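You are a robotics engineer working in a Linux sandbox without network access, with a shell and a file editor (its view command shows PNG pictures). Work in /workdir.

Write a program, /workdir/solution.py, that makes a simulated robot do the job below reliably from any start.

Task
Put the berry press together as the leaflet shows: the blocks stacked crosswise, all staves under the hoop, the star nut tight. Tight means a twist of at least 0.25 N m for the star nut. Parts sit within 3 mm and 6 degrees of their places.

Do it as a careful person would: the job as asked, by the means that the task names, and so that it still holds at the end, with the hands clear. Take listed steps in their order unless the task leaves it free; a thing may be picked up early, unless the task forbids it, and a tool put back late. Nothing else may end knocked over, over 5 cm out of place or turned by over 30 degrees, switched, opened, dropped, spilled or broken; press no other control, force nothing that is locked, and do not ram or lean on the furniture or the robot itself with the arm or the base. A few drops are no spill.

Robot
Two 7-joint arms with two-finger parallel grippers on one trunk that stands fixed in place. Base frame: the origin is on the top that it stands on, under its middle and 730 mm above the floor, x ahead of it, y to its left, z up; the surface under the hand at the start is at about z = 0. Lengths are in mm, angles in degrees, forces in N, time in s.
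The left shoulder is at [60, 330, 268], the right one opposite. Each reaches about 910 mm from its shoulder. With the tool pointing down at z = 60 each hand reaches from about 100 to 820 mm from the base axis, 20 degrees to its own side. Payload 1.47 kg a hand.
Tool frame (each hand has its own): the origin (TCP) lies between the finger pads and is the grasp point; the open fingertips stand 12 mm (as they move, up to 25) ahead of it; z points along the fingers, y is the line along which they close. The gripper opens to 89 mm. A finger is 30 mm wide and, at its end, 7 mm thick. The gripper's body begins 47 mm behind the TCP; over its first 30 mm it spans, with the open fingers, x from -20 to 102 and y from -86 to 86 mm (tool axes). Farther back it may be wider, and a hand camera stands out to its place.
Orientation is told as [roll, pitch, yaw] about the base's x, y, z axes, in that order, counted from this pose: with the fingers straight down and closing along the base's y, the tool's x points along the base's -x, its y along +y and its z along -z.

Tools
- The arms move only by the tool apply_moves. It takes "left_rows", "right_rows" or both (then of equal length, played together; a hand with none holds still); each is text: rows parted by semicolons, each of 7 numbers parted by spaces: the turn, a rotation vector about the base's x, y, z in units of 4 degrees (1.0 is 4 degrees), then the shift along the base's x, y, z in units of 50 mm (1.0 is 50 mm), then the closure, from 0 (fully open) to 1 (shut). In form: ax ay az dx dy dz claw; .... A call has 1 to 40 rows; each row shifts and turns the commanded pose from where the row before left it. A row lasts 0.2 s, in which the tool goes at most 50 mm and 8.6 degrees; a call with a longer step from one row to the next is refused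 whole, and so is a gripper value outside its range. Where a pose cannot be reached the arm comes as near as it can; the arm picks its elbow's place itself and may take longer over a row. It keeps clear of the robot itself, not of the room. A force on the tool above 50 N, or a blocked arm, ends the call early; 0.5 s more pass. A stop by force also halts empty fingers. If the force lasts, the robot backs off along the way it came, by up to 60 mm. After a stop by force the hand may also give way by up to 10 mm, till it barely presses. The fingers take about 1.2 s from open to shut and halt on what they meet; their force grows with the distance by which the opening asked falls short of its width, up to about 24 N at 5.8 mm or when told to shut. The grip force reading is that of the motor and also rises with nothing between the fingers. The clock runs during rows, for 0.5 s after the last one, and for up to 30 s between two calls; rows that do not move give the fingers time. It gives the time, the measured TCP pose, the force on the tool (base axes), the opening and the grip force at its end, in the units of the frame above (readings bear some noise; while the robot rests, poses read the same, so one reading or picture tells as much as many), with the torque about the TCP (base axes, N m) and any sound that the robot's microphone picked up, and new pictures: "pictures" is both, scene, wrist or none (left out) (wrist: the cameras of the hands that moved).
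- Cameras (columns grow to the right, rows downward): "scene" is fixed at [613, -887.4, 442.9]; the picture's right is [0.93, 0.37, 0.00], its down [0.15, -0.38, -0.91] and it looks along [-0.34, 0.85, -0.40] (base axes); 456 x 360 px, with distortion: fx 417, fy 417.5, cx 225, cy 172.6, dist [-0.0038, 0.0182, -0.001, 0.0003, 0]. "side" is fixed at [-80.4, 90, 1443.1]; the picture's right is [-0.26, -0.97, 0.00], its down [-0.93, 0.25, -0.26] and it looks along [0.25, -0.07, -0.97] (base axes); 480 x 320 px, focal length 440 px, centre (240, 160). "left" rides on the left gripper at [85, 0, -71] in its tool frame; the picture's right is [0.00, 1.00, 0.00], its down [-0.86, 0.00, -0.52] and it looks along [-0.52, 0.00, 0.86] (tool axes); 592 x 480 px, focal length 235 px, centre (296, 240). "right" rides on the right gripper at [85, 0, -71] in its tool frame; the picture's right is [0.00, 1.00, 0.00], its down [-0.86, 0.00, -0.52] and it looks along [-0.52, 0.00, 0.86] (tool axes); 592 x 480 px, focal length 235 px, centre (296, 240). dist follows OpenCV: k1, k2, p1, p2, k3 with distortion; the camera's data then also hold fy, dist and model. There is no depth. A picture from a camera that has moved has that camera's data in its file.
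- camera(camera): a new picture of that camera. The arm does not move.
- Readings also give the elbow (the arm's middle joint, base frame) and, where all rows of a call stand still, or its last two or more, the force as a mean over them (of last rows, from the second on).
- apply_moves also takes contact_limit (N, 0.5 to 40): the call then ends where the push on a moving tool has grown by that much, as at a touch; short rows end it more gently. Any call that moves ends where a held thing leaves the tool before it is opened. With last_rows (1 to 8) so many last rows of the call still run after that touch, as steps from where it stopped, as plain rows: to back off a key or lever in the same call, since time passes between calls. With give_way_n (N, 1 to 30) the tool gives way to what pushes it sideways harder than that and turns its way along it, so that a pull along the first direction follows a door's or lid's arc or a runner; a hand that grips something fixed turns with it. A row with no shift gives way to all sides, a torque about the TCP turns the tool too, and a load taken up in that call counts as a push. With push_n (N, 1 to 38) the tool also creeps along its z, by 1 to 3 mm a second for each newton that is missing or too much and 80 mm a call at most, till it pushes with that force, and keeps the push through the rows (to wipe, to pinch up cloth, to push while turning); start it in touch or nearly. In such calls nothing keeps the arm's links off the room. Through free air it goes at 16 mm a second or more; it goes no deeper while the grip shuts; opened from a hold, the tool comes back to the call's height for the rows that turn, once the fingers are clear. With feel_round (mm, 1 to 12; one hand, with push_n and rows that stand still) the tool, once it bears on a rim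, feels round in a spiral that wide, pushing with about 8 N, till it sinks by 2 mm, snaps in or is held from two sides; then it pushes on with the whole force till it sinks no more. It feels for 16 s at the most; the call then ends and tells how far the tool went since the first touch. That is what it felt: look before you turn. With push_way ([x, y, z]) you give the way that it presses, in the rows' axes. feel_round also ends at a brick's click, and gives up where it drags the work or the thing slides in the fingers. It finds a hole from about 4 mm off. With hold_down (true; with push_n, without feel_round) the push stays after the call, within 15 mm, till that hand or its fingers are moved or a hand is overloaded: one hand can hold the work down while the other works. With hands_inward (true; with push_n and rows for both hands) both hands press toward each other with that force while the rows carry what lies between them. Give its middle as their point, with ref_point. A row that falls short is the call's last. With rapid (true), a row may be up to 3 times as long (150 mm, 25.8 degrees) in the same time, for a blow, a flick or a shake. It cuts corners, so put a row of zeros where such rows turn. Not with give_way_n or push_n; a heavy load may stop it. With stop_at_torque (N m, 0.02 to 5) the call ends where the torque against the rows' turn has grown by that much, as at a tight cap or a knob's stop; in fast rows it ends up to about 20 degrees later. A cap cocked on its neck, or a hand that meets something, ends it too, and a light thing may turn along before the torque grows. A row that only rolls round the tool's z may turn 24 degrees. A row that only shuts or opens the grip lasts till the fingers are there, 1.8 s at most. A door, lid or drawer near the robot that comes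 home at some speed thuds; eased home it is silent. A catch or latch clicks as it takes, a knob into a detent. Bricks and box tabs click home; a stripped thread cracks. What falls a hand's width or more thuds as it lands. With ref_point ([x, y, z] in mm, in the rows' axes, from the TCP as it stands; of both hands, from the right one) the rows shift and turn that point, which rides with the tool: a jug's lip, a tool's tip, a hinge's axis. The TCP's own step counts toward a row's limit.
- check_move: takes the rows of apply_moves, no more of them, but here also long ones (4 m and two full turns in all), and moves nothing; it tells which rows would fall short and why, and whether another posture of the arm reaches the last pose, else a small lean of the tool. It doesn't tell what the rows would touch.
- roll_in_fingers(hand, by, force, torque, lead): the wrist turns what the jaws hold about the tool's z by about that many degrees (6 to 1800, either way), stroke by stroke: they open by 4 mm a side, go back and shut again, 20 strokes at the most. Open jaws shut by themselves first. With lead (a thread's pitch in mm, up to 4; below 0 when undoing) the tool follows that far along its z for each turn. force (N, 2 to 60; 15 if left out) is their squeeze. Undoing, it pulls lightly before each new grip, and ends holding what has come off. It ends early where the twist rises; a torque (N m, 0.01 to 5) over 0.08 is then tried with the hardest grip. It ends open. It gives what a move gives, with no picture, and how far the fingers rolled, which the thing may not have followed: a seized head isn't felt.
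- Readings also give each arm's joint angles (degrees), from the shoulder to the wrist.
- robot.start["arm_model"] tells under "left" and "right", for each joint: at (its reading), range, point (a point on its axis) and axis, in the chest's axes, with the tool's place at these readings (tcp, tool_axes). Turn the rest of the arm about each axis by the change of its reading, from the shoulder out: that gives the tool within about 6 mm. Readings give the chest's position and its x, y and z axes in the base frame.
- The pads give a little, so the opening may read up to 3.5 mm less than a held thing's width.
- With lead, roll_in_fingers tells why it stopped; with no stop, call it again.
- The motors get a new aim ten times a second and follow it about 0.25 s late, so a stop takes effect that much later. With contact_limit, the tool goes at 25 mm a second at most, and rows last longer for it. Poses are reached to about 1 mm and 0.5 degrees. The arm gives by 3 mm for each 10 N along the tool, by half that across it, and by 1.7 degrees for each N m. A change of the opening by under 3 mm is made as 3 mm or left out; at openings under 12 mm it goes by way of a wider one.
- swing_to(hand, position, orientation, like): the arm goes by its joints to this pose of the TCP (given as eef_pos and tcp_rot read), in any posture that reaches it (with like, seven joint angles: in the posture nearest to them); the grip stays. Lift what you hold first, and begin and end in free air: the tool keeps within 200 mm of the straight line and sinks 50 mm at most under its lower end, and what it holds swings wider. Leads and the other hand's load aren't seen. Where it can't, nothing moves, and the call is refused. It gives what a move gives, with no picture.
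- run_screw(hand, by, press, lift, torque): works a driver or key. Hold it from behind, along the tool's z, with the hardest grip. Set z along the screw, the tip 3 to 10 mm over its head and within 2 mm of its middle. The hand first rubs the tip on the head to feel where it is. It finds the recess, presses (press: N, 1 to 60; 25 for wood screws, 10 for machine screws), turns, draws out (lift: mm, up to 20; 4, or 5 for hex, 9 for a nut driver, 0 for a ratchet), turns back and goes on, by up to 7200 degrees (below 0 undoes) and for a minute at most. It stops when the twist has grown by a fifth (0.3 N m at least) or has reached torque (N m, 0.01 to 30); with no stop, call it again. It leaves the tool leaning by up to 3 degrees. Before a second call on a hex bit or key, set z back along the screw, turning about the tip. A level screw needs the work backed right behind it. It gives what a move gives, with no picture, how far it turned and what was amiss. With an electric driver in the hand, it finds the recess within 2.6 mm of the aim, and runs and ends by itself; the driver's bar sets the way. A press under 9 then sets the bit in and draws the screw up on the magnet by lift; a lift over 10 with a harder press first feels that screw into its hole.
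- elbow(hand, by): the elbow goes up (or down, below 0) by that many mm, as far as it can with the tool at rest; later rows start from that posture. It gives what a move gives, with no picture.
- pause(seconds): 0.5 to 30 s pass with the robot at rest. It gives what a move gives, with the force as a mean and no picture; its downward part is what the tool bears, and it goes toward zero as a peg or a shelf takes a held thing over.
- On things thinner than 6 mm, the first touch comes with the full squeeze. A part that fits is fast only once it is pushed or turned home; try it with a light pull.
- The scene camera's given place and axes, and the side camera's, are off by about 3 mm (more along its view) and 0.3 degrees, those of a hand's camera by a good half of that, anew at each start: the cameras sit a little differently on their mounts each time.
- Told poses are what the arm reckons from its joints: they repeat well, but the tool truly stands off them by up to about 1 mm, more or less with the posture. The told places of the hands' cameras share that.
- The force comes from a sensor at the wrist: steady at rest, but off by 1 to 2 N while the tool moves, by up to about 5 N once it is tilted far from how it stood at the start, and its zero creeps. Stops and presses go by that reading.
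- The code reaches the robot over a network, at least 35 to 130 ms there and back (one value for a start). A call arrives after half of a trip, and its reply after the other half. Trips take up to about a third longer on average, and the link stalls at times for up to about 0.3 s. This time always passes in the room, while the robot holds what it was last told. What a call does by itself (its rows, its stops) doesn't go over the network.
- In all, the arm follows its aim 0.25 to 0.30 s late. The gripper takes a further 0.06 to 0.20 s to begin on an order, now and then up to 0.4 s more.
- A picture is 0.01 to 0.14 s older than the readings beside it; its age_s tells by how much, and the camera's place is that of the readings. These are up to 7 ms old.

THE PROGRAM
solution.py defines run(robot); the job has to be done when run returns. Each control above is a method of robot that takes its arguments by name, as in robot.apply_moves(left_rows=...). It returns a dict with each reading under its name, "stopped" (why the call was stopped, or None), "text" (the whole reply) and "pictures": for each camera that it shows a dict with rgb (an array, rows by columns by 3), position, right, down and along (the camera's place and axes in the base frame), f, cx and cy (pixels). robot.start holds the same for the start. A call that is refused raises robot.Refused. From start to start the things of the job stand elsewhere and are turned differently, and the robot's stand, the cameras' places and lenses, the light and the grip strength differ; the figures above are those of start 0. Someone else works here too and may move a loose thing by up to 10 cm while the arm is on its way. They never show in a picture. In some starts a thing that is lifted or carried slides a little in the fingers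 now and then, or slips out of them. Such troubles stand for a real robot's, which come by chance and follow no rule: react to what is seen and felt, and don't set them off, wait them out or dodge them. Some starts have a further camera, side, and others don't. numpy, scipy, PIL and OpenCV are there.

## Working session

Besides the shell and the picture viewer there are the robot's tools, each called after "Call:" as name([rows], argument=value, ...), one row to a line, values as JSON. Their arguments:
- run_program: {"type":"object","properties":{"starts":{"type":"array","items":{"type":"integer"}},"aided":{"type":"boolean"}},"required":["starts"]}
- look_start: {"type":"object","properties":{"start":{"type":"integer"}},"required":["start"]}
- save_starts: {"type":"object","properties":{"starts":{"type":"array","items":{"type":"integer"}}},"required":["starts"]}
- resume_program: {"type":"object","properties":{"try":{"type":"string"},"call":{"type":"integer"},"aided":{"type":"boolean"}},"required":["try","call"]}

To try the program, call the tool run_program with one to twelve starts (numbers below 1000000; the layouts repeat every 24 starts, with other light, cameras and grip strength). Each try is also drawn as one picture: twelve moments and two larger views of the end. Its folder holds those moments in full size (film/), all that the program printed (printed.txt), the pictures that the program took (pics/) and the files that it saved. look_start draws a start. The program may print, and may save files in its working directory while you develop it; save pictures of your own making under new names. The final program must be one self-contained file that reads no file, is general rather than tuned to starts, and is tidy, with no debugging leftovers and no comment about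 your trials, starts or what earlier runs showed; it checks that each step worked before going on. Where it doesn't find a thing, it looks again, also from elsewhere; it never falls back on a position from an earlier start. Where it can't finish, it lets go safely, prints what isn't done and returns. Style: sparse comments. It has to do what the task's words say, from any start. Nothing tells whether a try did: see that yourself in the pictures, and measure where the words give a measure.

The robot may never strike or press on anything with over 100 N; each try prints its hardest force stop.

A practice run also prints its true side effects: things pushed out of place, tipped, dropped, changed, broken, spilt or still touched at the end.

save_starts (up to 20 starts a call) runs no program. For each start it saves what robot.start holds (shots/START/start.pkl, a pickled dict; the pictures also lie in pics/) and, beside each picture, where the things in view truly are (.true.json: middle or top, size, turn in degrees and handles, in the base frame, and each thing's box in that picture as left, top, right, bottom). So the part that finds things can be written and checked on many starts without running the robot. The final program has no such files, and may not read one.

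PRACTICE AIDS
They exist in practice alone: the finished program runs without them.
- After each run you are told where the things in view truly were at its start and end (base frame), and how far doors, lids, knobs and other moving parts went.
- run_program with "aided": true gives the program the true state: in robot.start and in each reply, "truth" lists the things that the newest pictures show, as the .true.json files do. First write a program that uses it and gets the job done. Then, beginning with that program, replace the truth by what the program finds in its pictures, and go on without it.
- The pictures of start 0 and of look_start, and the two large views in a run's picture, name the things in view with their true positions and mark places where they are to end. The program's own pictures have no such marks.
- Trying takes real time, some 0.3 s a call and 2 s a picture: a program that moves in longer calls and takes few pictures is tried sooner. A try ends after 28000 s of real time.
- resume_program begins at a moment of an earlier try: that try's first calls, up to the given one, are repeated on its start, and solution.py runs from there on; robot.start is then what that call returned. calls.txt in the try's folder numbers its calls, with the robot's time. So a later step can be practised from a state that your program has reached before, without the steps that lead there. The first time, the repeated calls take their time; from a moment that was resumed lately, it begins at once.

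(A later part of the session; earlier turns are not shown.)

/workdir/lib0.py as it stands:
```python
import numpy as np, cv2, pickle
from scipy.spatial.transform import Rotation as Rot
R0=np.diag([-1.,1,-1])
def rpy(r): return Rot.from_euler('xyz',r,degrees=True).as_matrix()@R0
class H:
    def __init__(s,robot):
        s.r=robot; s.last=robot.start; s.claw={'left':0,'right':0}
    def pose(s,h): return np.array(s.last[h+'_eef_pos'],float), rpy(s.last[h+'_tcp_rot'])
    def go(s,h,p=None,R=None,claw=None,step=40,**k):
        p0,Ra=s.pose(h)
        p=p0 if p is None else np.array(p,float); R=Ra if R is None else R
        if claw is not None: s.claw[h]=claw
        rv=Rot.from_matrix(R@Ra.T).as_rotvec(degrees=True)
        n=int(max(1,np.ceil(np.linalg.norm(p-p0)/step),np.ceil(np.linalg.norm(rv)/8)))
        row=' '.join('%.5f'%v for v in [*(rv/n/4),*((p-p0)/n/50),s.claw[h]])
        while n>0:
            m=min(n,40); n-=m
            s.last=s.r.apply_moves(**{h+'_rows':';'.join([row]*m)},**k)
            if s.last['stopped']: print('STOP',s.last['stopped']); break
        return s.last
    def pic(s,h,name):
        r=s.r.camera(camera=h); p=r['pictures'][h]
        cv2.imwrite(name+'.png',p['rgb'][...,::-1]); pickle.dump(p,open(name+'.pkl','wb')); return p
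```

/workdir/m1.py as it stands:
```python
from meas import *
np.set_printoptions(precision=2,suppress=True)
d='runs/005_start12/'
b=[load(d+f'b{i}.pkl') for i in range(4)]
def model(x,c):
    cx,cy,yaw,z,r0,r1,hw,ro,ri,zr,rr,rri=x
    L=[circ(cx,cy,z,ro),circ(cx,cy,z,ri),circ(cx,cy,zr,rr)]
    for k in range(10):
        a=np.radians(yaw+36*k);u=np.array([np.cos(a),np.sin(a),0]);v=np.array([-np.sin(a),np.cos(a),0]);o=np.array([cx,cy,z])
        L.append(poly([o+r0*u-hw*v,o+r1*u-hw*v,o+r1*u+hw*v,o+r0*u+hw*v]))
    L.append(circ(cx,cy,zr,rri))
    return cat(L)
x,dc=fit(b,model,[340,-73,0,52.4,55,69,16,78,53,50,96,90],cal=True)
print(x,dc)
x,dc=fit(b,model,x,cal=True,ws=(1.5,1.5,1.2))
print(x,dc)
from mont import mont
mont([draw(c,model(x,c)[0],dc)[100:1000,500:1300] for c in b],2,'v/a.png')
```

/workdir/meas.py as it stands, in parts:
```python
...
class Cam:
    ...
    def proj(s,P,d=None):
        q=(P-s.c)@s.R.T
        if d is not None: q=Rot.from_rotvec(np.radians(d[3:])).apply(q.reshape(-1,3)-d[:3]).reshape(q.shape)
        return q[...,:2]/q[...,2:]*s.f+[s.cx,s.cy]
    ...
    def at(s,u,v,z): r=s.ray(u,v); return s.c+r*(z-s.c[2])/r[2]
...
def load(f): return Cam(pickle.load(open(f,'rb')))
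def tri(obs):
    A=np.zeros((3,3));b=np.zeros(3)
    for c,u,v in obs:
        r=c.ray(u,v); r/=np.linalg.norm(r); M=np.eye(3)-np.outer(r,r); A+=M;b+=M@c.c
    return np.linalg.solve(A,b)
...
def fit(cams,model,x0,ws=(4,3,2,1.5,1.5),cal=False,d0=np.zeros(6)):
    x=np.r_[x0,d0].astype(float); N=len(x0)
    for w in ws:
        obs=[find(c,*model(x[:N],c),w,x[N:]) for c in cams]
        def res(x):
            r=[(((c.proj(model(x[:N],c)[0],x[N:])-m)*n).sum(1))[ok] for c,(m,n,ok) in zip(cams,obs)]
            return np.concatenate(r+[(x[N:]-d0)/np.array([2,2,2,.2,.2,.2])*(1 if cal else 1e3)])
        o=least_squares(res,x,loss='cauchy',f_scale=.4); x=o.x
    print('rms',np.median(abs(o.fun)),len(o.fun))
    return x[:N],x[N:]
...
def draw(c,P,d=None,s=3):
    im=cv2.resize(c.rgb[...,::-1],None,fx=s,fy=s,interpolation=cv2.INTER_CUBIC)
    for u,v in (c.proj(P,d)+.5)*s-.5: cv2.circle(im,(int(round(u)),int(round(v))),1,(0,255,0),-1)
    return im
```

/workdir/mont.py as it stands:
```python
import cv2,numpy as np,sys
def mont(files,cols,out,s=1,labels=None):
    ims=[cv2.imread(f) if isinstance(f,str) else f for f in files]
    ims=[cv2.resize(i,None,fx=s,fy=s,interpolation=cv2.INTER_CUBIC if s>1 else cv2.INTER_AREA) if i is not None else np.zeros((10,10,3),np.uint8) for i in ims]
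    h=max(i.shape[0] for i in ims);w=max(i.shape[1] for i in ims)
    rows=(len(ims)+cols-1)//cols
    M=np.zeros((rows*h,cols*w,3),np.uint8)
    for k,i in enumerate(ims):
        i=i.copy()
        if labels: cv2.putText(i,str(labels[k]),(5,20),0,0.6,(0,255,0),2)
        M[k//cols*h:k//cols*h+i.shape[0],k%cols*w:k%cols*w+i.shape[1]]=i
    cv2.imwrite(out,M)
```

View /workdir/v/a.png

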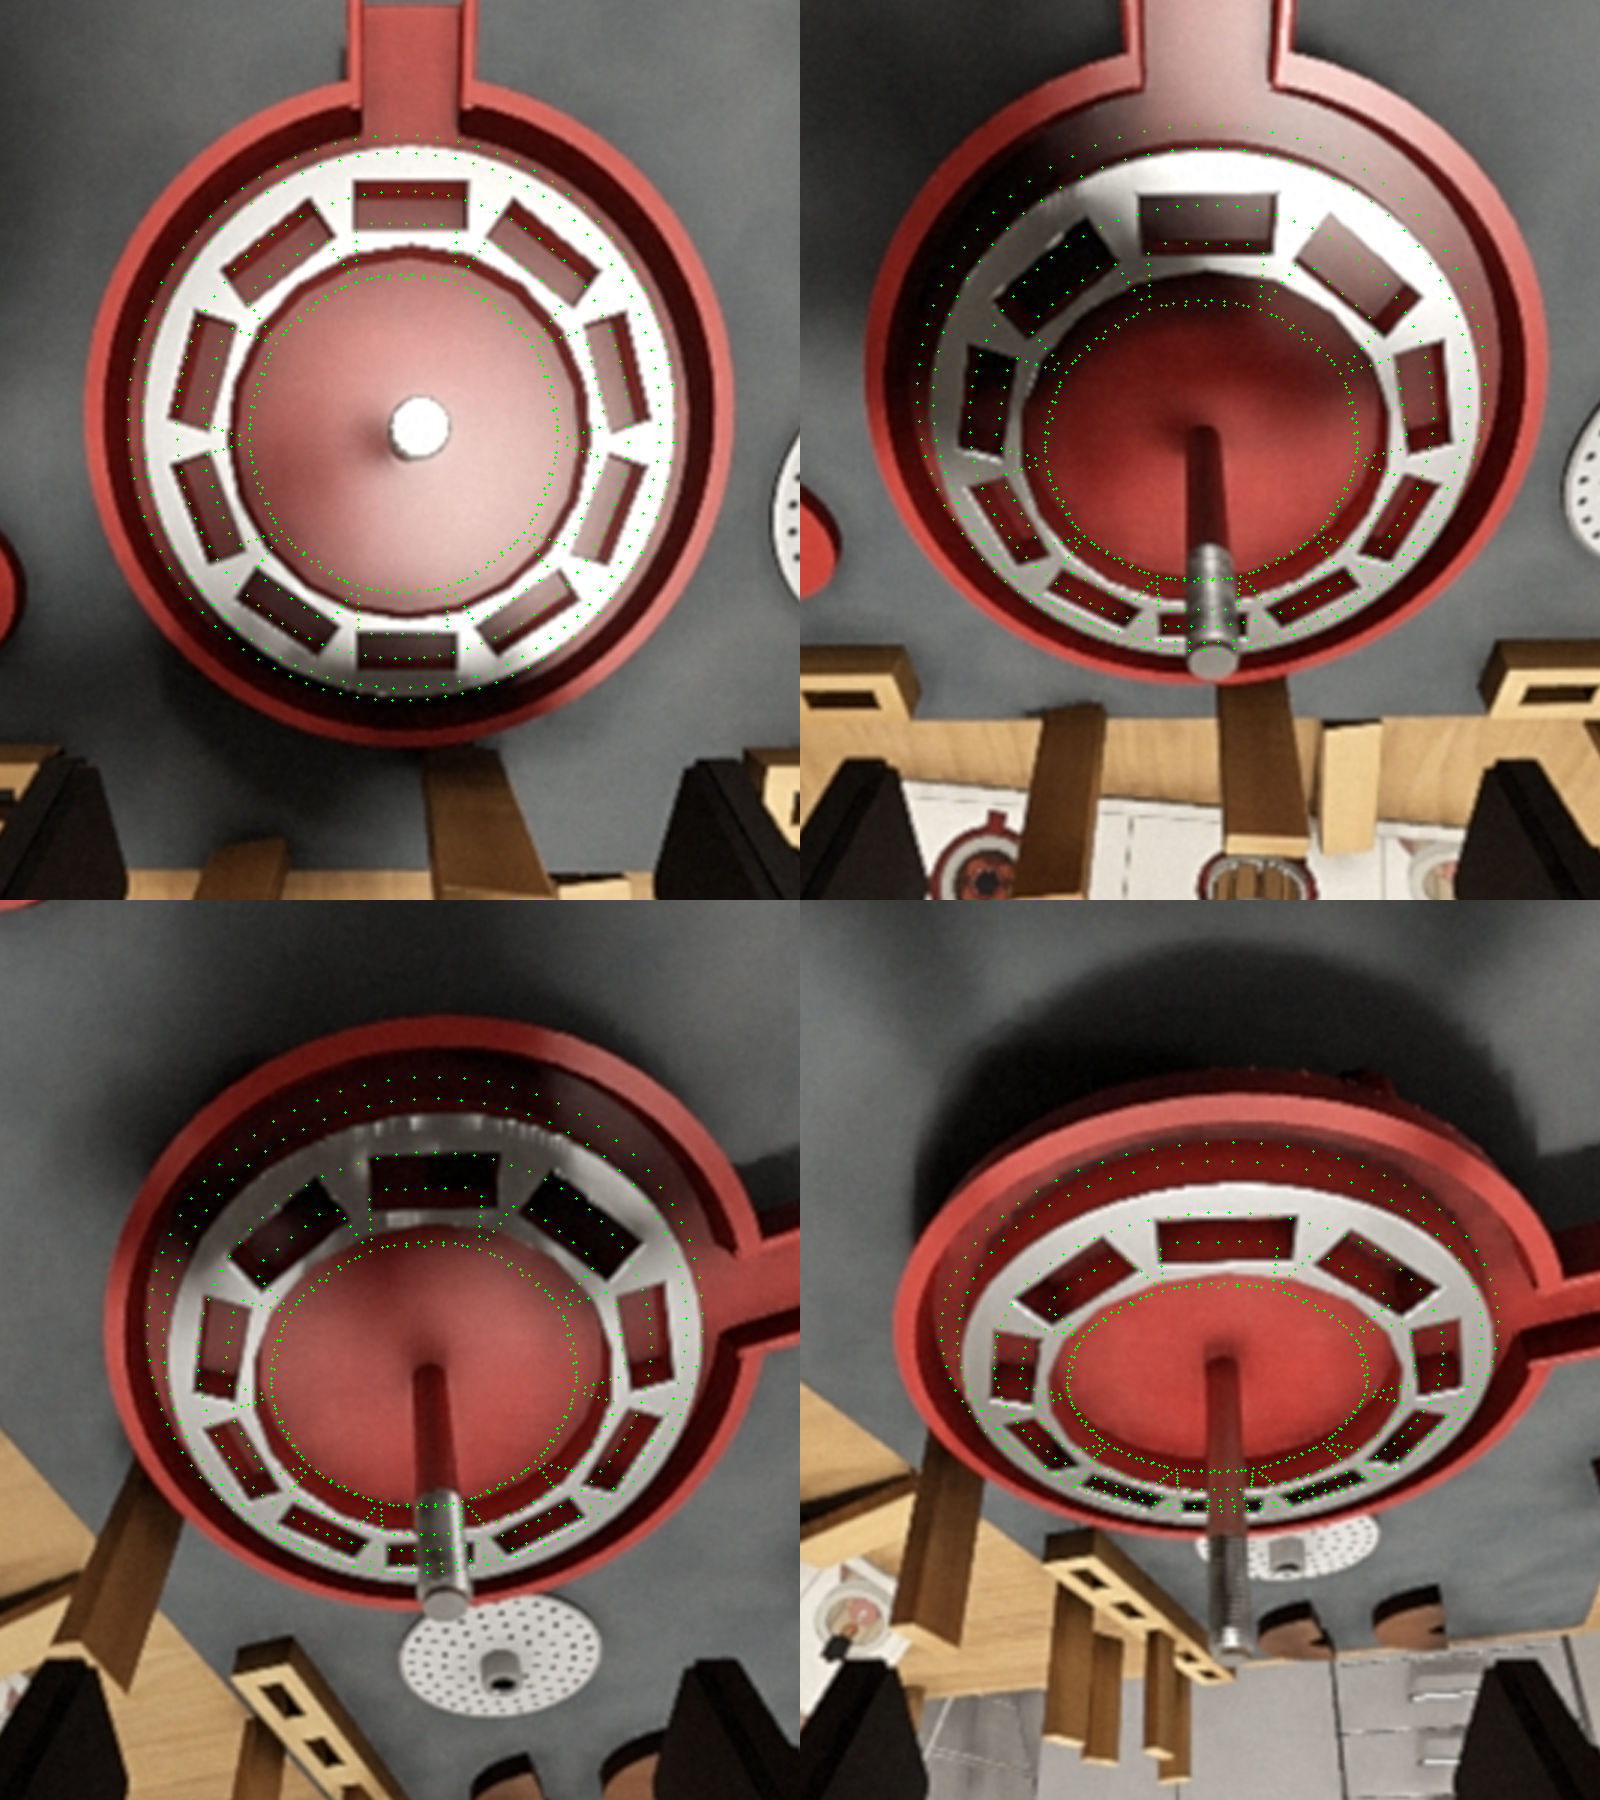

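```bash
cd /workdir; python3 - <<'E'
s=open('meas.py').read()
s=s.replace("return np.concatenate(r+[(x[N:]-d0)/np.array([2,2,2,.2,.2,.2])*(1 if cal else 1e3)])","r=np.concatenate(r); r=np.sign(r)*.4*np.sqrt(np.log1p((r/.4)**2))\n            return np.r_[r,(x[N:]-d0)/np.array([2,2,.05,.2,.2,.2])*(1 if cal else 1e3)]").replace(",loss='cauchy',f_scale=.4","")
open('meas.py','w').write(s)
s=open('m1.py').read()
s=s.replace("x,dc=fit(b,model,x,cal=True,ws=(1.5,1.5,1.2))\nprint(x,dc)\n","")
s=s.replace("mont([draw(c,model(x,c)[0],dc)[100:1000,500:1300] for c in b],2,'v/a.png')","mont([draw(c,model(x,c)[0],dc)[150:900,500:1300] for c in b[::3]],2,'v/a.png')")
open('m1.py','w').write(s)
E
python3 m1.py
```

```text
rms 0.24283771351036032 2068
[339.94 -73.29  -0.12  51.57  52.98  70.01  15.61  79.11  53.64  49.77
  97.19  91.4 ] [ 0.55 -2.06  0.   -0.02  0.23 -0.05]
```

View /workdir/v/a.png

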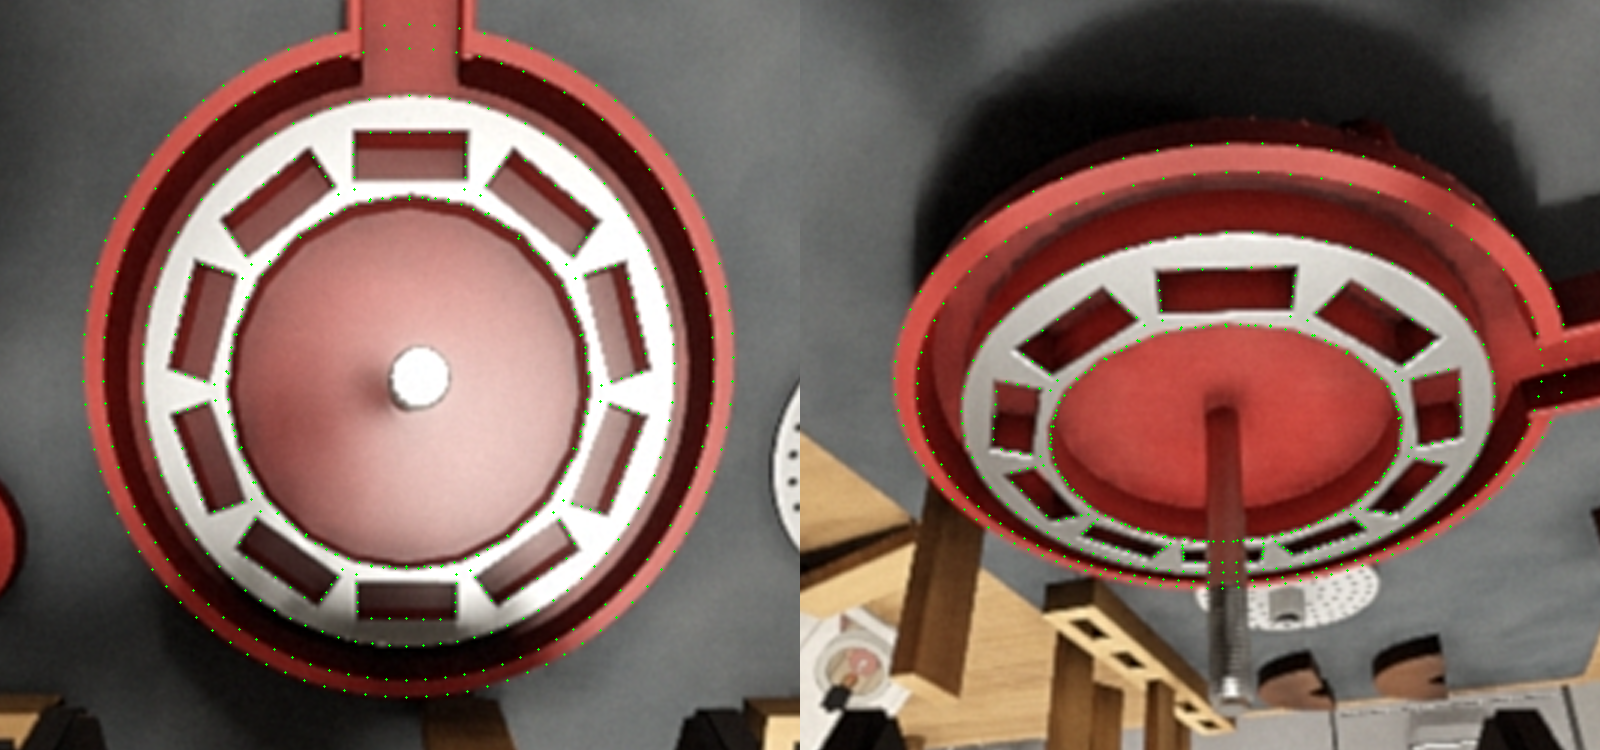

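```bash
cd /workdir; cat > kin0.py <<'E'
import numpy as np
from scipy.spatial.transform import Rotation as Rot
def skew(a): return np.array([[0,-a[2],a[1]],[a[2],0,-a[0]],[-a[1],a[0],0]])
class Chain:
    def __init__(s,start,hand):
        m=start['arm_model'][hand]; C=np.array(start['chest axes'],float).T; o=np.array(start['chest position'],float)
        s.q0=np.array(m['at'],float); s.lim=np.array(m['range'],float)
        s.pt=np.array(m['point'],float)@C.T+o; ax=np.array(m['axis'],float)@C.T; s.ax=ax/np.linalg.norm(ax,axis=1,keepdims=True)
        s.K=np.array([skew(a) for a in s.ax]); s.K2=s.K@s.K
        s.tcp=C@np.array(m['tcp'],float)+o; s.R=Rot.from_matrix(C@np.array(m['tool_axes'],float).T).as_matrix()
    def fk(s,q):
        a=np.radians(q-s.q0)[:,None,None]; Rs=np.eye(3)+np.sin(a)*s.K+(1-np.cos(a))*s.K2
        R=np.eye(3); t=np.zeros(3); P=np.empty((7,3)); A=np.empty((7,3))
        for i in range(7):
            P[i]=R@s.pt[i]+t; A[i]=R@s.ax[i]; R=R@Rs[i]; t=P[i]-R@s.pt[i]
        return R@s.tcp+t,R@s.R,P,A
    def ik(s,p,R,q,rest=None,n=60):
        q=np.array(q,float)
        for i in range(n):
            t,M,P,A=s.fk(q)
            e=np.r_[(p-t)/300,Rot.from_matrix(R@M.T).as_rotvec()]
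            J=np.r_[np.cross(A,t-P).T/300,A.T]
            Ji=J.T@np.linalg.inv(J@J.T+1e-4*np.eye(6))
            d=Ji@e
            if rest is not None and i<n-15: d+=.3*(np.eye(7)-Ji@J)@np.radians(rest-q)
            d=np.degrees(d); d*=min(1,15/(abs(d).max()+1e-9))
            q=np.clip(q+d,s.lim[:,0]+2,s.lim[:,1]-2)
            if abs(d).max()<.02: break
        return q,np.linalg.norm(e)<.003
E
cat lib0.py > solution.py; cat >> solution.py <<'E'
import time,os,sys
sys.path.insert(0,'/workdir')
from kin0 import *
np.set_printoptions(precision=1,suppress=True,linewidth=150)
def eul(R): return Rot.from_matrix(R@R0).as_euler('xyz',degrees=True)
def run(robot):
    h=H(robot); ch={k:Chain(robot.start,k) for k in ['left','right']}
    def sw(k,p,R,seed=None):
        q0=np.array(h.last[k+'_joint angles']); q,ok=ch[k].ik(np.array(p,float),R,q0 if seed is None else seed)
        t=time.time(); t0=h.last['time']
        try:
            h.last=robot.swing_to(hand=k,position=list(map(float,p)),orientation=list(eul(R)),like=list(q))
        except robot.Refused as e:
            print('refused',e); return
        print(k,ok,q,h.last[k+'_joint angles'],h.last[k+'_eef_pos'],h.last[k+'_tcp_rot'],h.last['stopped'],'%.1f %.1f'%(time.time()-t,h.last['time']-t0), ch[k].fk(np.array(h.last[k+'_joint angles']))[0])
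    def campose(c,d,up):
        d=np.array(d,float);d/=np.linalg.norm(d); r=np.cross(up,d); r/=np.linalg.norm(r); dn=np.cross(d,r)
        R=np.array([r,dn,d]).T@np.array([[0,1,0],[-.857,0,-.515],[-.515,0,.857]])
        return np.array(c)-R@[85,0,-71.],R
    sw('right',[330,-170,230],rpy([0,0,0]))
    p,R=campose([330,170,330],[0,-1,-.45],[0,0,1]); print(p,eul(R))
    sw('left',p,R)
    h.pic('left','g0')
    sw('right',[330,-170,230],rpy([0,0,-90])); h.pic('left','g1')
    h.go('right',claw=.86); h.go('right'); h.pic('left','g2');h.pic('right','f2')
    h.go('right',claw=.5); h.go('right'); h.pic('left','g3');h.pic('right','f3')
    for c in [0,.1,.2,.3,.4,.5,.6,.7,.8,.85,.9,1,0]:
        o=h.go('right',claw=c); print(c,o['right_opening'],o['right_grasp_force'],o['time'])
    sw('right',[330,-170,230],rpy([0,0,-180])); h.pic('left','g4')
    sw('right',[330,-170,230],rpy([0,0,-270])); h.pic('left','g5')
    sw('right',[330,-300,300],rpy([0,0,0]),ch['right'].q0)
    sw('left',[330,200,300],rpy([0,0,0]),ch['left'].q0)
    sw('left',[300,100,250],rpy([0,45,0])); h.pic('left','m0')
    sw('left',[250,0,250],rpy([0,45,0])); h.pic('left','m1')
    sw('left',[250,120,200],rpy([0,55,0])); h.pic('left','m2')
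    sw('left',[330,300,300],rpy([0,0,0]),ch['left'].q0)
    p,R=campose([170,-100,150],[.5,-1,-.7],[0,0,1]); print(p,eul(R))
    sw('right',p+[0,0,120],R); h.go('right',p,R,contact_limit=5); h.pic('right','n2');h.pic('scene','sc')
    print(h.last['text'])
E
```

```text
(no output)
```

Call:
run_program(starts=[0])

```text
start 0: the program ran to its end; ended at 62 s after 43 calls; force stops 0; side effects: none; picture: runs/006_start0/film.png
truly, at the start (base frame, mm): round strainer middle [360.0, 110.0, 18.0], turned -90.0 degrees; half pressing plate middle [391.0, 260.0, 16.0], turned -90.0 degrees; half pressing plate middle [287.0, 314.0, 16.0], turned -15.0 degrees; press block middle [190.0, 344.0, 21.0], turned 106.0 degrees; press block middle [154.0, 72.0, 18.0], turned -163.0 degrees; press block middle [152.0, -274.0, 18.0], turned -5.0 degrees; press block middle [158.0, -414.0, 18.0], turned 37.0 degrees; red thrust disc middle [377.0, -260.0, 13.0], turned 7.0 degrees; basket stave middle [553.0, 81.0, 10.0], turned -94.0 degrees; basket stave middle [466.0, 19.0, 58.0], turned -119.0 degrees; basket stave middle [537.0, 248.0, 50.0], turned 159.0 degrees; basket stave middle [542.0, 160.0, 50.0], turned 17.0 degrees; basket stave middle [434.0, 364.0, 50.0], turned 122.0 degrees; basket stave middle [504.0, -102.0, 58.0], turned 34.0 degrees; basket stave middle [482.0, -152.0, 58.0], turned -26.0 degrees; basket stave middle [548.0, -265.0, 6.0], turned -26.0 degrees
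truly, at the end (base frame, mm): round strainer middle [360.0, 110.0, 18.0], turned -90.0 degrees; half pressing plate middle [391.0, 260.0, 16.0], turned -90.0 degrees; half pressing plate middle [287.0, 314.0, 16.0], turned -15.0 degrees; press block middle [190.0, 344.0, 21.0], turned 106.0 degrees; press block middle [154.0, 72.0, 18.0], turned -163.0 degrees; press block middle [152.0, -274.0, 18.0], turned -5.0 degrees; press block middle [158.0, -414.0, 18.0], turned 37.0 degrees; red thrust disc middle [377.0, -260.0, 13.0], turned 7.0 degrees; basket stave middle [553.0, 81.0, 10.0], turned -94.0 degrees; basket stave middle [466.0, 19.0, 58.0], turned -119.0 degrees; basket stave middle [537.0, 248.0, 50.0], turned 159.0 degrees; basket stave middle [542.0, 160.0, 50.0], turned 17.0 degrees; basket stave middle [434.0, 364.0, 50.0], turned 122.0 degrees; basket stave middle [504.0, -102.0, 58.0], turned 34.0 degrees; basket stave middle [482.0, -152.0, 58.0], turned -26.0 degrees; basket stave middle [548.0, -265.0, 6.0], turned -26.0 degrees
.0 25.5
0.85 13.7 0.1 26.6
0.9 8.7 0.2 27.6
1 0.0 19.9 28.9
0 88.9 0.1 31.1
right True [ 15.9 -31.9  12.9 145.1   7.4  66.4  23.9] [15.4, -32.1, 13.2, 145.3, 7.7, 66.2, 23.6] [329.9, -170.2, 229.7] [-0.1, 0.1, 179.9] None 1.4 2.4 [ 330.  -170.5  229.4]
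right True [ -3.9 -36.1  29.5 144.5  18.1  68.8 104. ] [-4.1, -36.5, 29.7, 144.7, 18.4, 68.9, 103.8] [329.7, -170.1, 230.4] [-0.1, -0.1, 89.9] None 1.5 2.6 [ 329.3 -170.   230.3]
right True [  46.8  -48.4  -27.3  139.2  -20.1   86.1 -150.7] [47.2, -48.6, -27.6, 139.2, -20.2, 86.2, -150.3] [330.1, -299.7, 299.8] [0.2, 0.0, -0.2] None 3.5 5.9 [ 329.9 -299.8  299.7]
left True [  63.7  -41.3  -27.5  135.9  -17.9   82.4 -135.3] [63.5, -41.3, -27.4, 135.9, -17.8, 82.3, -135.4] [330.6, 200.3, 300.2] [-0.1, -0.1, 0.0] None 2.3 3.6 [330.1 199.9 300.3]
left True [  77.2    7.   -51.1  111.7   23.1  105.9 -158.1] [68.5, 5.7, -41.7, 112.0, 22.2, 105.1, -157.0] [299.9, 99.8, 249.5] [-0.1, 44.8, -0.2] None 1.1 1.8 [299.5  99.7 249.5]
left True [  75.     8.8  -35.8  109.1   31.5  101.3 -146.5] [73.2, 8.4, -33.8, 109.2, 31.1, 101.0, -146.4] [250.8, 0.3, 250.2] [-0.2, 44.9, -0.2] None 1.0 2.1 [250.4   0.6 250.6]
left True [  66.     7.4  -39.9  122.9   24.9  103.6 -162. ] [63.7, 7.0, -37.3, 123.0, 24.7, 103.4, -161.6] [249.8, 119.7, 200.4] [0.0, 54.9, -0.1] None 1.1 2.1 [249.6 119.6 200.3]
left True [  56.4  -52.5  -32.6  138.6  -25.3   89.2 -144.5] [55.4, -52.4, -32.1, 138.8, -24.9, 88.8, -145.3] [330.3, 300.8, 300.0] [-0.2, -0.2, -0.2] None 1.2 2.1 [329.8 300.5 300. ]
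[ 218.3 -196.5  125.2] [  0.  -26.9 -63.4]
right True [ 32.8 -49.5  25.2 152.2  -6.1  84.9 -67.5] [32.2, -49.8, 25.7, 152.3, -5.7, 84.8, -67.6] [217.8, -196.4, 244.9] [0.1, -26.9, -63.7] None 1.6 2.5 [ 218.  -196.7  244.6]
time: 61.6
left_eef_pos: [330.2, 300.3, 299.8]
left_tcp_rot: [-0.1, -0.1, -0.3]
left_wrist_force: [-0.4, 0.1, -0.3]
left_ft_torque: [-0.01, -0.06, 0.0]
left_opening: 88.9
left_grasp_force: 0.0
left_joint angles: [55.4, -52.2, -32.1, 138.7, -24.8, 88.8, -145.3]
left_elbow: [-32.9, 514.1, 483.0]
right_eef_pos: [218.6, -196.4, 125.2]
right_tcp_rot: [-0.1, -27.0, -63.1]
right_wrist_force: [0.5, -1.1, 1.0]
right_ft_torque: [0.2, 0.08, 0.0]
right_opening: 88.9
right_grasp_force: 0.0
right_joint angles: [31.9, -40.2, 32.9, 166.7, -3.2, 62.4, -59.4]
right_elbow: [-87.1, -388.1, 520.0]
right joints allow a turn about the tool's z of: [290.0, -190.0]
chest position: [-0.2, -0.2, 268.0]
chest axes: [[1.0, 0.0, 0.0], [0.0, 1.0, 0.0], [0.0, 0.0, 1.0]]
```

```bash
cd /workdir; head -22 runs/006_start0/printed.txt; python3 -c "
from mont import *
d='runs/006_start0/'
mont([cv2.imread(d+n+'.png')[::-1,::-1][130:400,146:446] for n in ['g0','g1','g2','g3','g4','g5']],3,'v/a.png',2)
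mont([cv2.imread(d+n+'.png') for n in ['m0','m1','m2','n2','f2','f3']],3,'v/b.png',1)
"
```

```text
right True [  54.4  -33.3  -20.6  144.9  -12.1   67.2 -138.2] [53.8, -33.4, -20.1, 145.0, -11.8, 67.2, -138.3] [329.7, -170.7, 229.9] [0.0, 0.0, -0.2] None 0.9 1.4 [ 329.6 -170.6  230.3]
[330.   59.7 320.2] [ -0.  -34.8 -90. ]
left False [ 137.9 -106.2  -43.6  136.9  -69.    98.2 -173. ] [44.6, -6.3, -21.1, 114.2, -146.0, -61.2, -80.3] [329.7, 60.0, 320.5] [-0.2, -34.8, -89.6] None 2.3 3.8 [329.5  59.8 320.8]
right True [ 35.  -31.2  -3.8 145.2  -2.2  65.9 -57.3] [34.3, -31.3, -3.0, 145.3, -2.0, 65.9, -57.1] [329.8, -170.0, 229.7] [0.2, -0.2, -90.3] None 1.5 2.5 [ 329.6 -170.1  230.2]
0 88.5 0.0 15.2
0.1 79.4 0.0 16.4
0.2 71.4 0.2 17.7
0.3 62.3 0.0 19.1
0.4 53.6 0.0 20.6
0.5 44.5 0.0 21.8
0.6 35.7 0.2 23.0
0.7 26.2 0.1 24.3
0.8 17.5 0.0 25.5
0.85 13.7 0.1 26.6
0.9 8.7 0.2 27.6
1 0.0 19.9 28.9
0 88.9 0.1 31.1
right True [ 15.9 -31.9  12.9 145.1   7.4  66.4  23.9] [15.4, -32.1, 13.2, 145.3, 7.7, 66.2, 23.6] [329.9, -170.2, 229.7] [-0.1, 0.1, 179.9] None 1.4 2.4 [ 330.  -170.5  229.4]
right True [ -3.9 -36.1  29.5 144.5  18.1  68.8 104. ] [-4.1, -36.5, 29.7, 144.7, 18.4, 68.9, 103.8] [329.7, -170.1, 230.4] [-0.1, -0.1, 89.9] None 1.5 2.6 [ 329.3 -170.   230.3]
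right True [  46.8  -48.4  -27.3  139.2  -20.1   86.1 -150.7] [47.2, -48.6, -27.6, 139.2, -20.2, 86.2, -150.3] [330.1, -299.7, 299.8] [0.2, 0.0, -0.2] None 3.5 5.9 [ 329.9 -299.8  299.7]
left True [  63.7  -41.3  -27.5  135.9  -17.9   82.4 -135.3] [63.5, -41.3, -27.4, 135.9, -17.8, 82.3, -135.4] [330.6, 200.3, 300.2] [-0.1, -0.1, 0.0] None 2.3 3.6 [330.1 199.9 300.3]
left True [  77.2    7.   -51.1  111.7   23.1  105.9 -158.1] [68.5, 5.7, -41.7, 112.0, 22.2, 105.1, -157.0] [299.9, 99.8, 249.5] [-0.1, 44.8, -0.2] None 1.1 1.8 [299.5  99.7 249.5]
```

View /workdir/v/a.png

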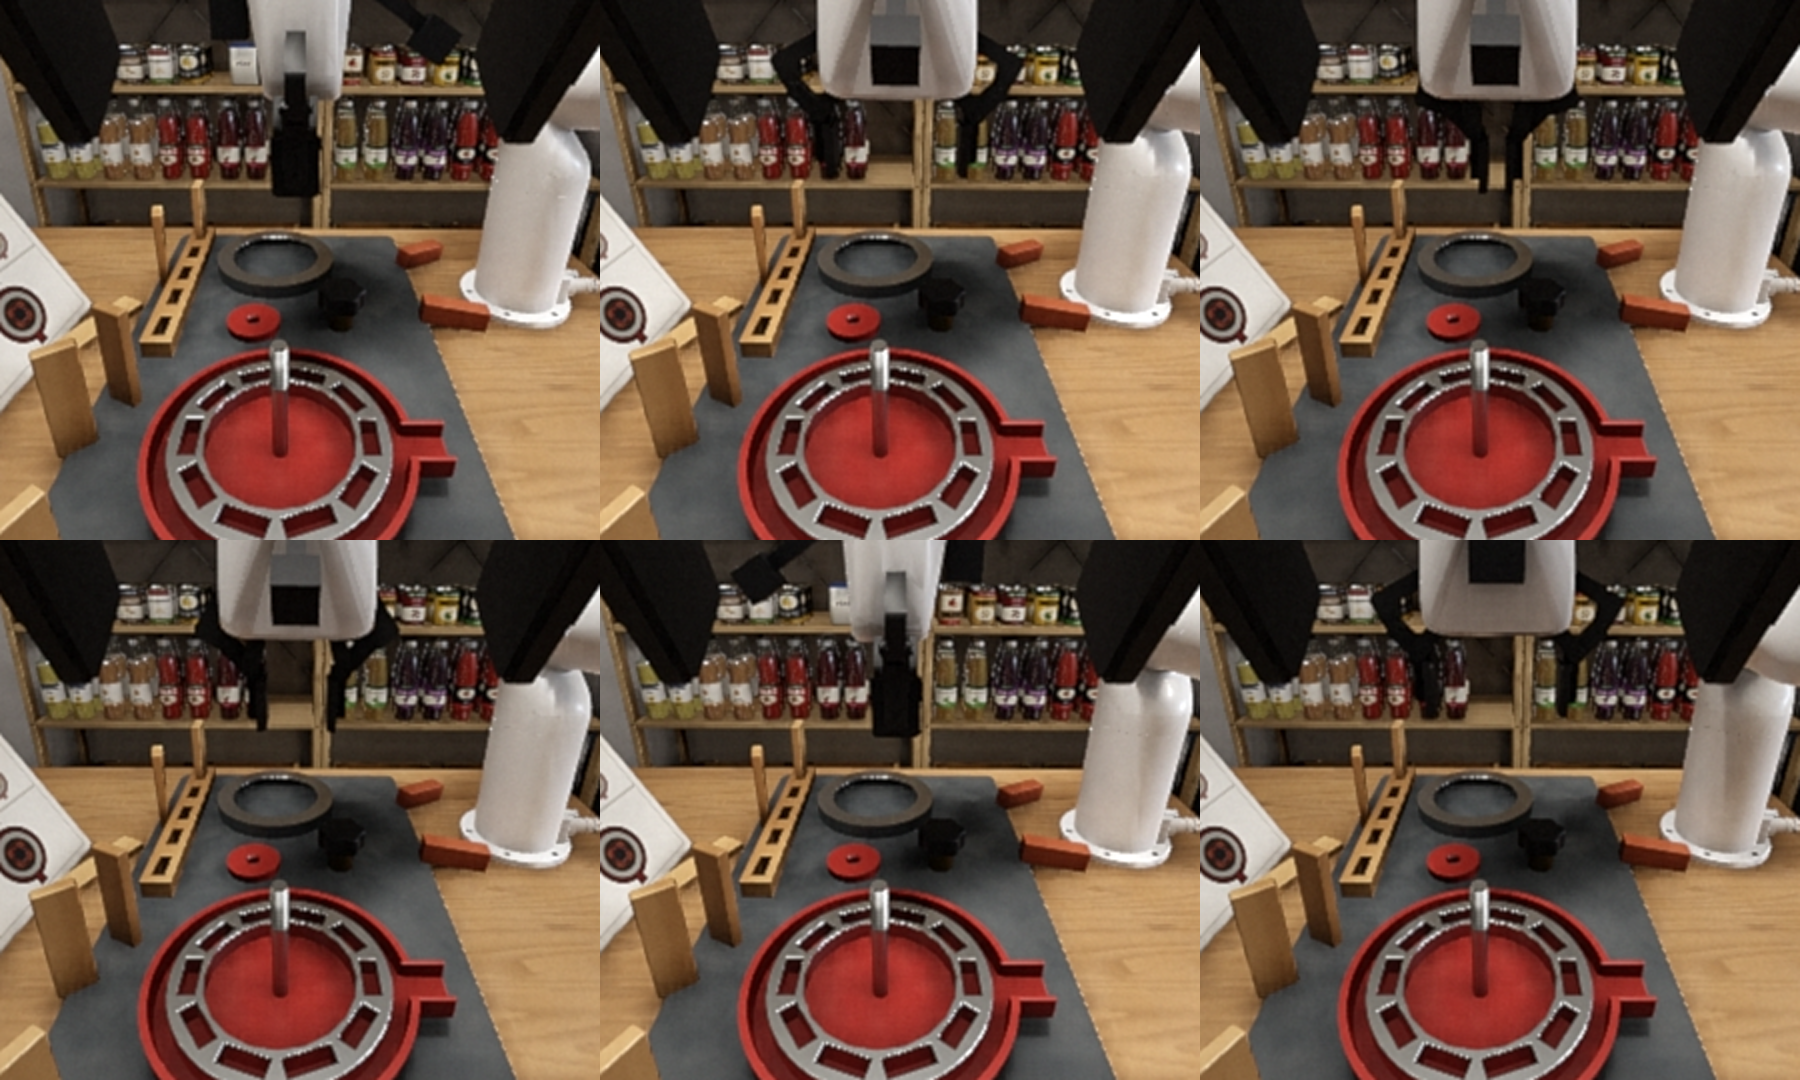

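View /workdir/v/b.png

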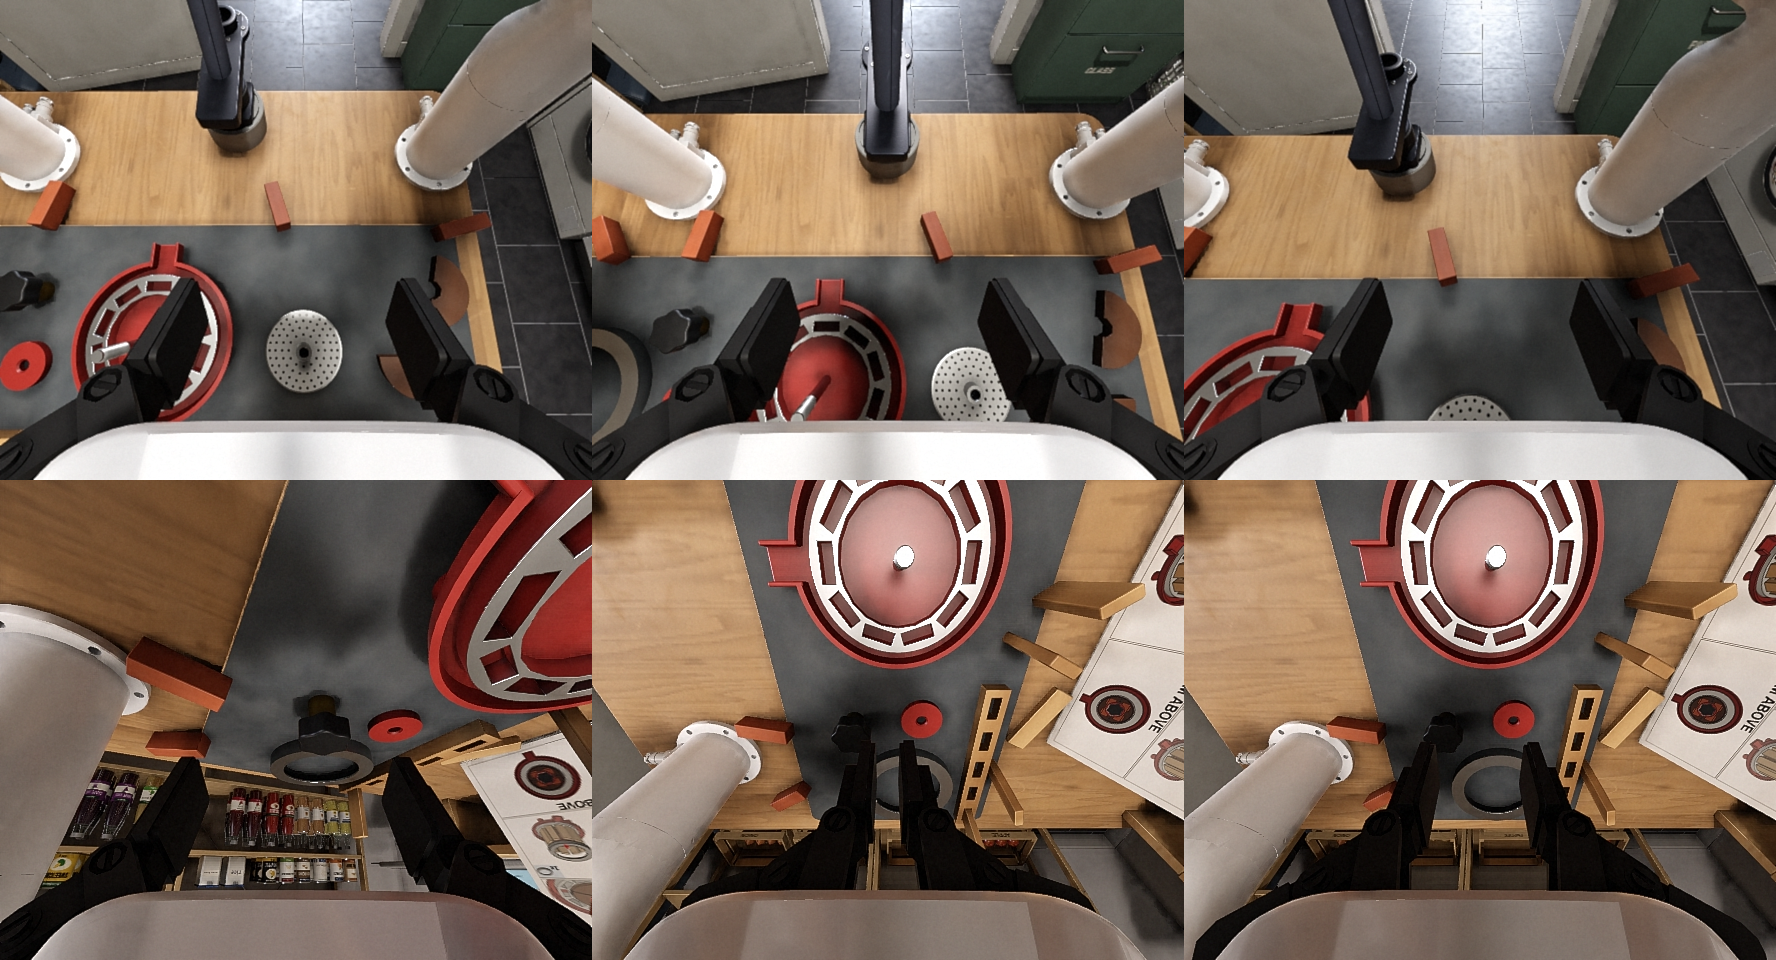

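```bash
cd /workdir; cat > m2.py <<'E'
from meas import *
from mont import mont
d='runs/006_start0/'
out=[]
for n in ['g0','g2','g5']:
    c=load(d+n+'.pkl')
    X,Z=np.meshgrid(np.arange(130,-130,-.5),np.arange(170,-40,-.5))
    uv=c.proj(np.stack([X+330,X*0-170,Z+230],-1)).astype(np.float32)
    im=cv2.remap(c.rgb,uv[...,0],uv[...,1],cv2.INTER_CUBIC)[...,::-1]; im=(255*(im/255)**.6).astype(np.uint8).copy()
    for x in range(-120,130,20):
        for z in range(-20,170,20): cv2.circle(im,((130-x)*2,(170-z)*2),2 if x*z else 3,(0,255,0) if x*z else (0,0,255),-1)
    out.append(im)
mont(out,3,'v/a.png')
m=[load(d+f'm{i}.pkl') for i in range(3)]
print(tri([(m[0],196,120),(m[1],866-592,150),(m[2],1349-1184,162)]),tri([(m[0],231,120),(m[1],907-592,150),(m[2],1394-1184,162)]))
print(m[1].at(858-592,150,45),m[1].at(916-592,150,45), m[0].at(398,165,8),m[0].at(440,190,0),m[0].at(413,160,8))
E
python3 m2.py
cat lib0.py > solution.py; cat >> solution.py <<'E'
import time,os,sys
sys.path.insert(0,'/workdir')
from kin0 import *
def run(robot):
    h=H(robot); out=[]
    def both(tl,tr,tag):
        rows={}
        N=1; D={}
        for k,t in (('left',tl),('right',tr)):
            if t is None: continue
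            p0,Ra=h.pose(k); p,R=t; rv=Rot.from_matrix(R@Ra.T).as_rotvec(degrees=True); D[k]=(rv,p-p0)
            N=int(max(N,np.ceil(np.linalg.norm(p-p0)/40),np.ceil(np.linalg.norm(rv)/7)))
        for k,(rv,dp) in D.items():
            rows[k+'_rows']=';'.join([' '.join('%.5f'%v for v in [*(rv/N/4),*(dp/N/50),0])]*N+['0 0 0 0 0 0 0']*3)
        h.last=robot.apply_moves(**rows,pictures='wrist' if tag else 'none')
        if h.last['stopped']: print(tag,h.last['stopped'])
        if tag:
            for k in D:
                p=h.last['pictures'][k]; p.update(hand=k,tag=tag,pos=h.last[k+'_eef_pos'],rot=h.last[k+'_tcp_rot'],q=h.last[k+'_joint angles'],opening=h.last[k+'_opening']); out.append(p)
                if np.linalg.norm(p['pos']-(tl if k=='left' else tr)[0])>3: print('short',k,tag,p['pos'])
    def cam(c,pitch,yaw=0):
        R=rpy([0,pitch,yaw]); return np.array(c,float)-R@[85,0,-71.],R
    first=True
    for x,pitch,ys in ((240,35,(130,270,410)),(400,12,(410,270,130)),(520,25,(130,270,410))):
        for y in ys:
            both(cam([x,y,330],pitch),cam([x,-y,330],pitch),'survey')
    # press
    import json
    S=pickle.load(open('/workdir/offs.pkl','rb'))
    key=tuple(robot.start['left_eef_pos']); c=np.array([340,-73,50.])+S[key]
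    def look(dist,elev,az,t=c):
        R=rpy([0,31-elev-8,az]); d=Rot.from_euler('z',az,degrees=True).apply([np.sin(np.radians(elev)),0,-np.cos(np.radians(elev))])
        return t-dist*d-R@[85,0,-71.],R
    both(cam([300,420,380],0),cam([300,-420,380],0),None)
    for k in ('left','right'):
        for v in ((330,0,-20),(215,5,-30),(230,35,-60),(215,20,-120),(215,10,-180),(320,20,-90)):
            t=look(*v); both(t if k=='left' else None,t if k=='right' else None,'press')
        both(cam([300,420,380],0) if k=='left' else None,cam([300,-420,380],0) if k=='right' else None,None)
    os.makedirs('/workdir/data',exist_ok=True)
    pickle.dump(out,open('/workdir/data/%d.pkl'%S[key+('id',)],'wb'))
E
python3 - <<'E'
import pickle,numpy as np
off={6:(0,100),8:(0,100),9:(-50,150),10:(-50,50),13:(0,50),15:(0,100),19:(0,100),21:(0,100),23:(-50,150)}
S={}
for i in range(40):
    d=pickle.load(open(f'/workdir/shots/{i}/start.pkl','rb')); k=tuple(d['left_eef_pos'])
    S[k]=np.array([*off.get(i%24,(0,0)),0.]); S[k+('id',)]=i
pickle.dump(S,open('/workdir/offs.pkl','wb'))
E
```

```text
[ 66.65089283 -27.84996618 101.58055712] [ 68.70175354  21.58996198 104.01019752]
[ 22.81779291 -44.8584372   45.        ] [23.00135264 43.11476308 45.        ] [ 75.94434898 269.68022069   8.        ] [117.31243878 338.07196726   0.        ] [ 66.68851488 295.68401939   8.        ]
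```

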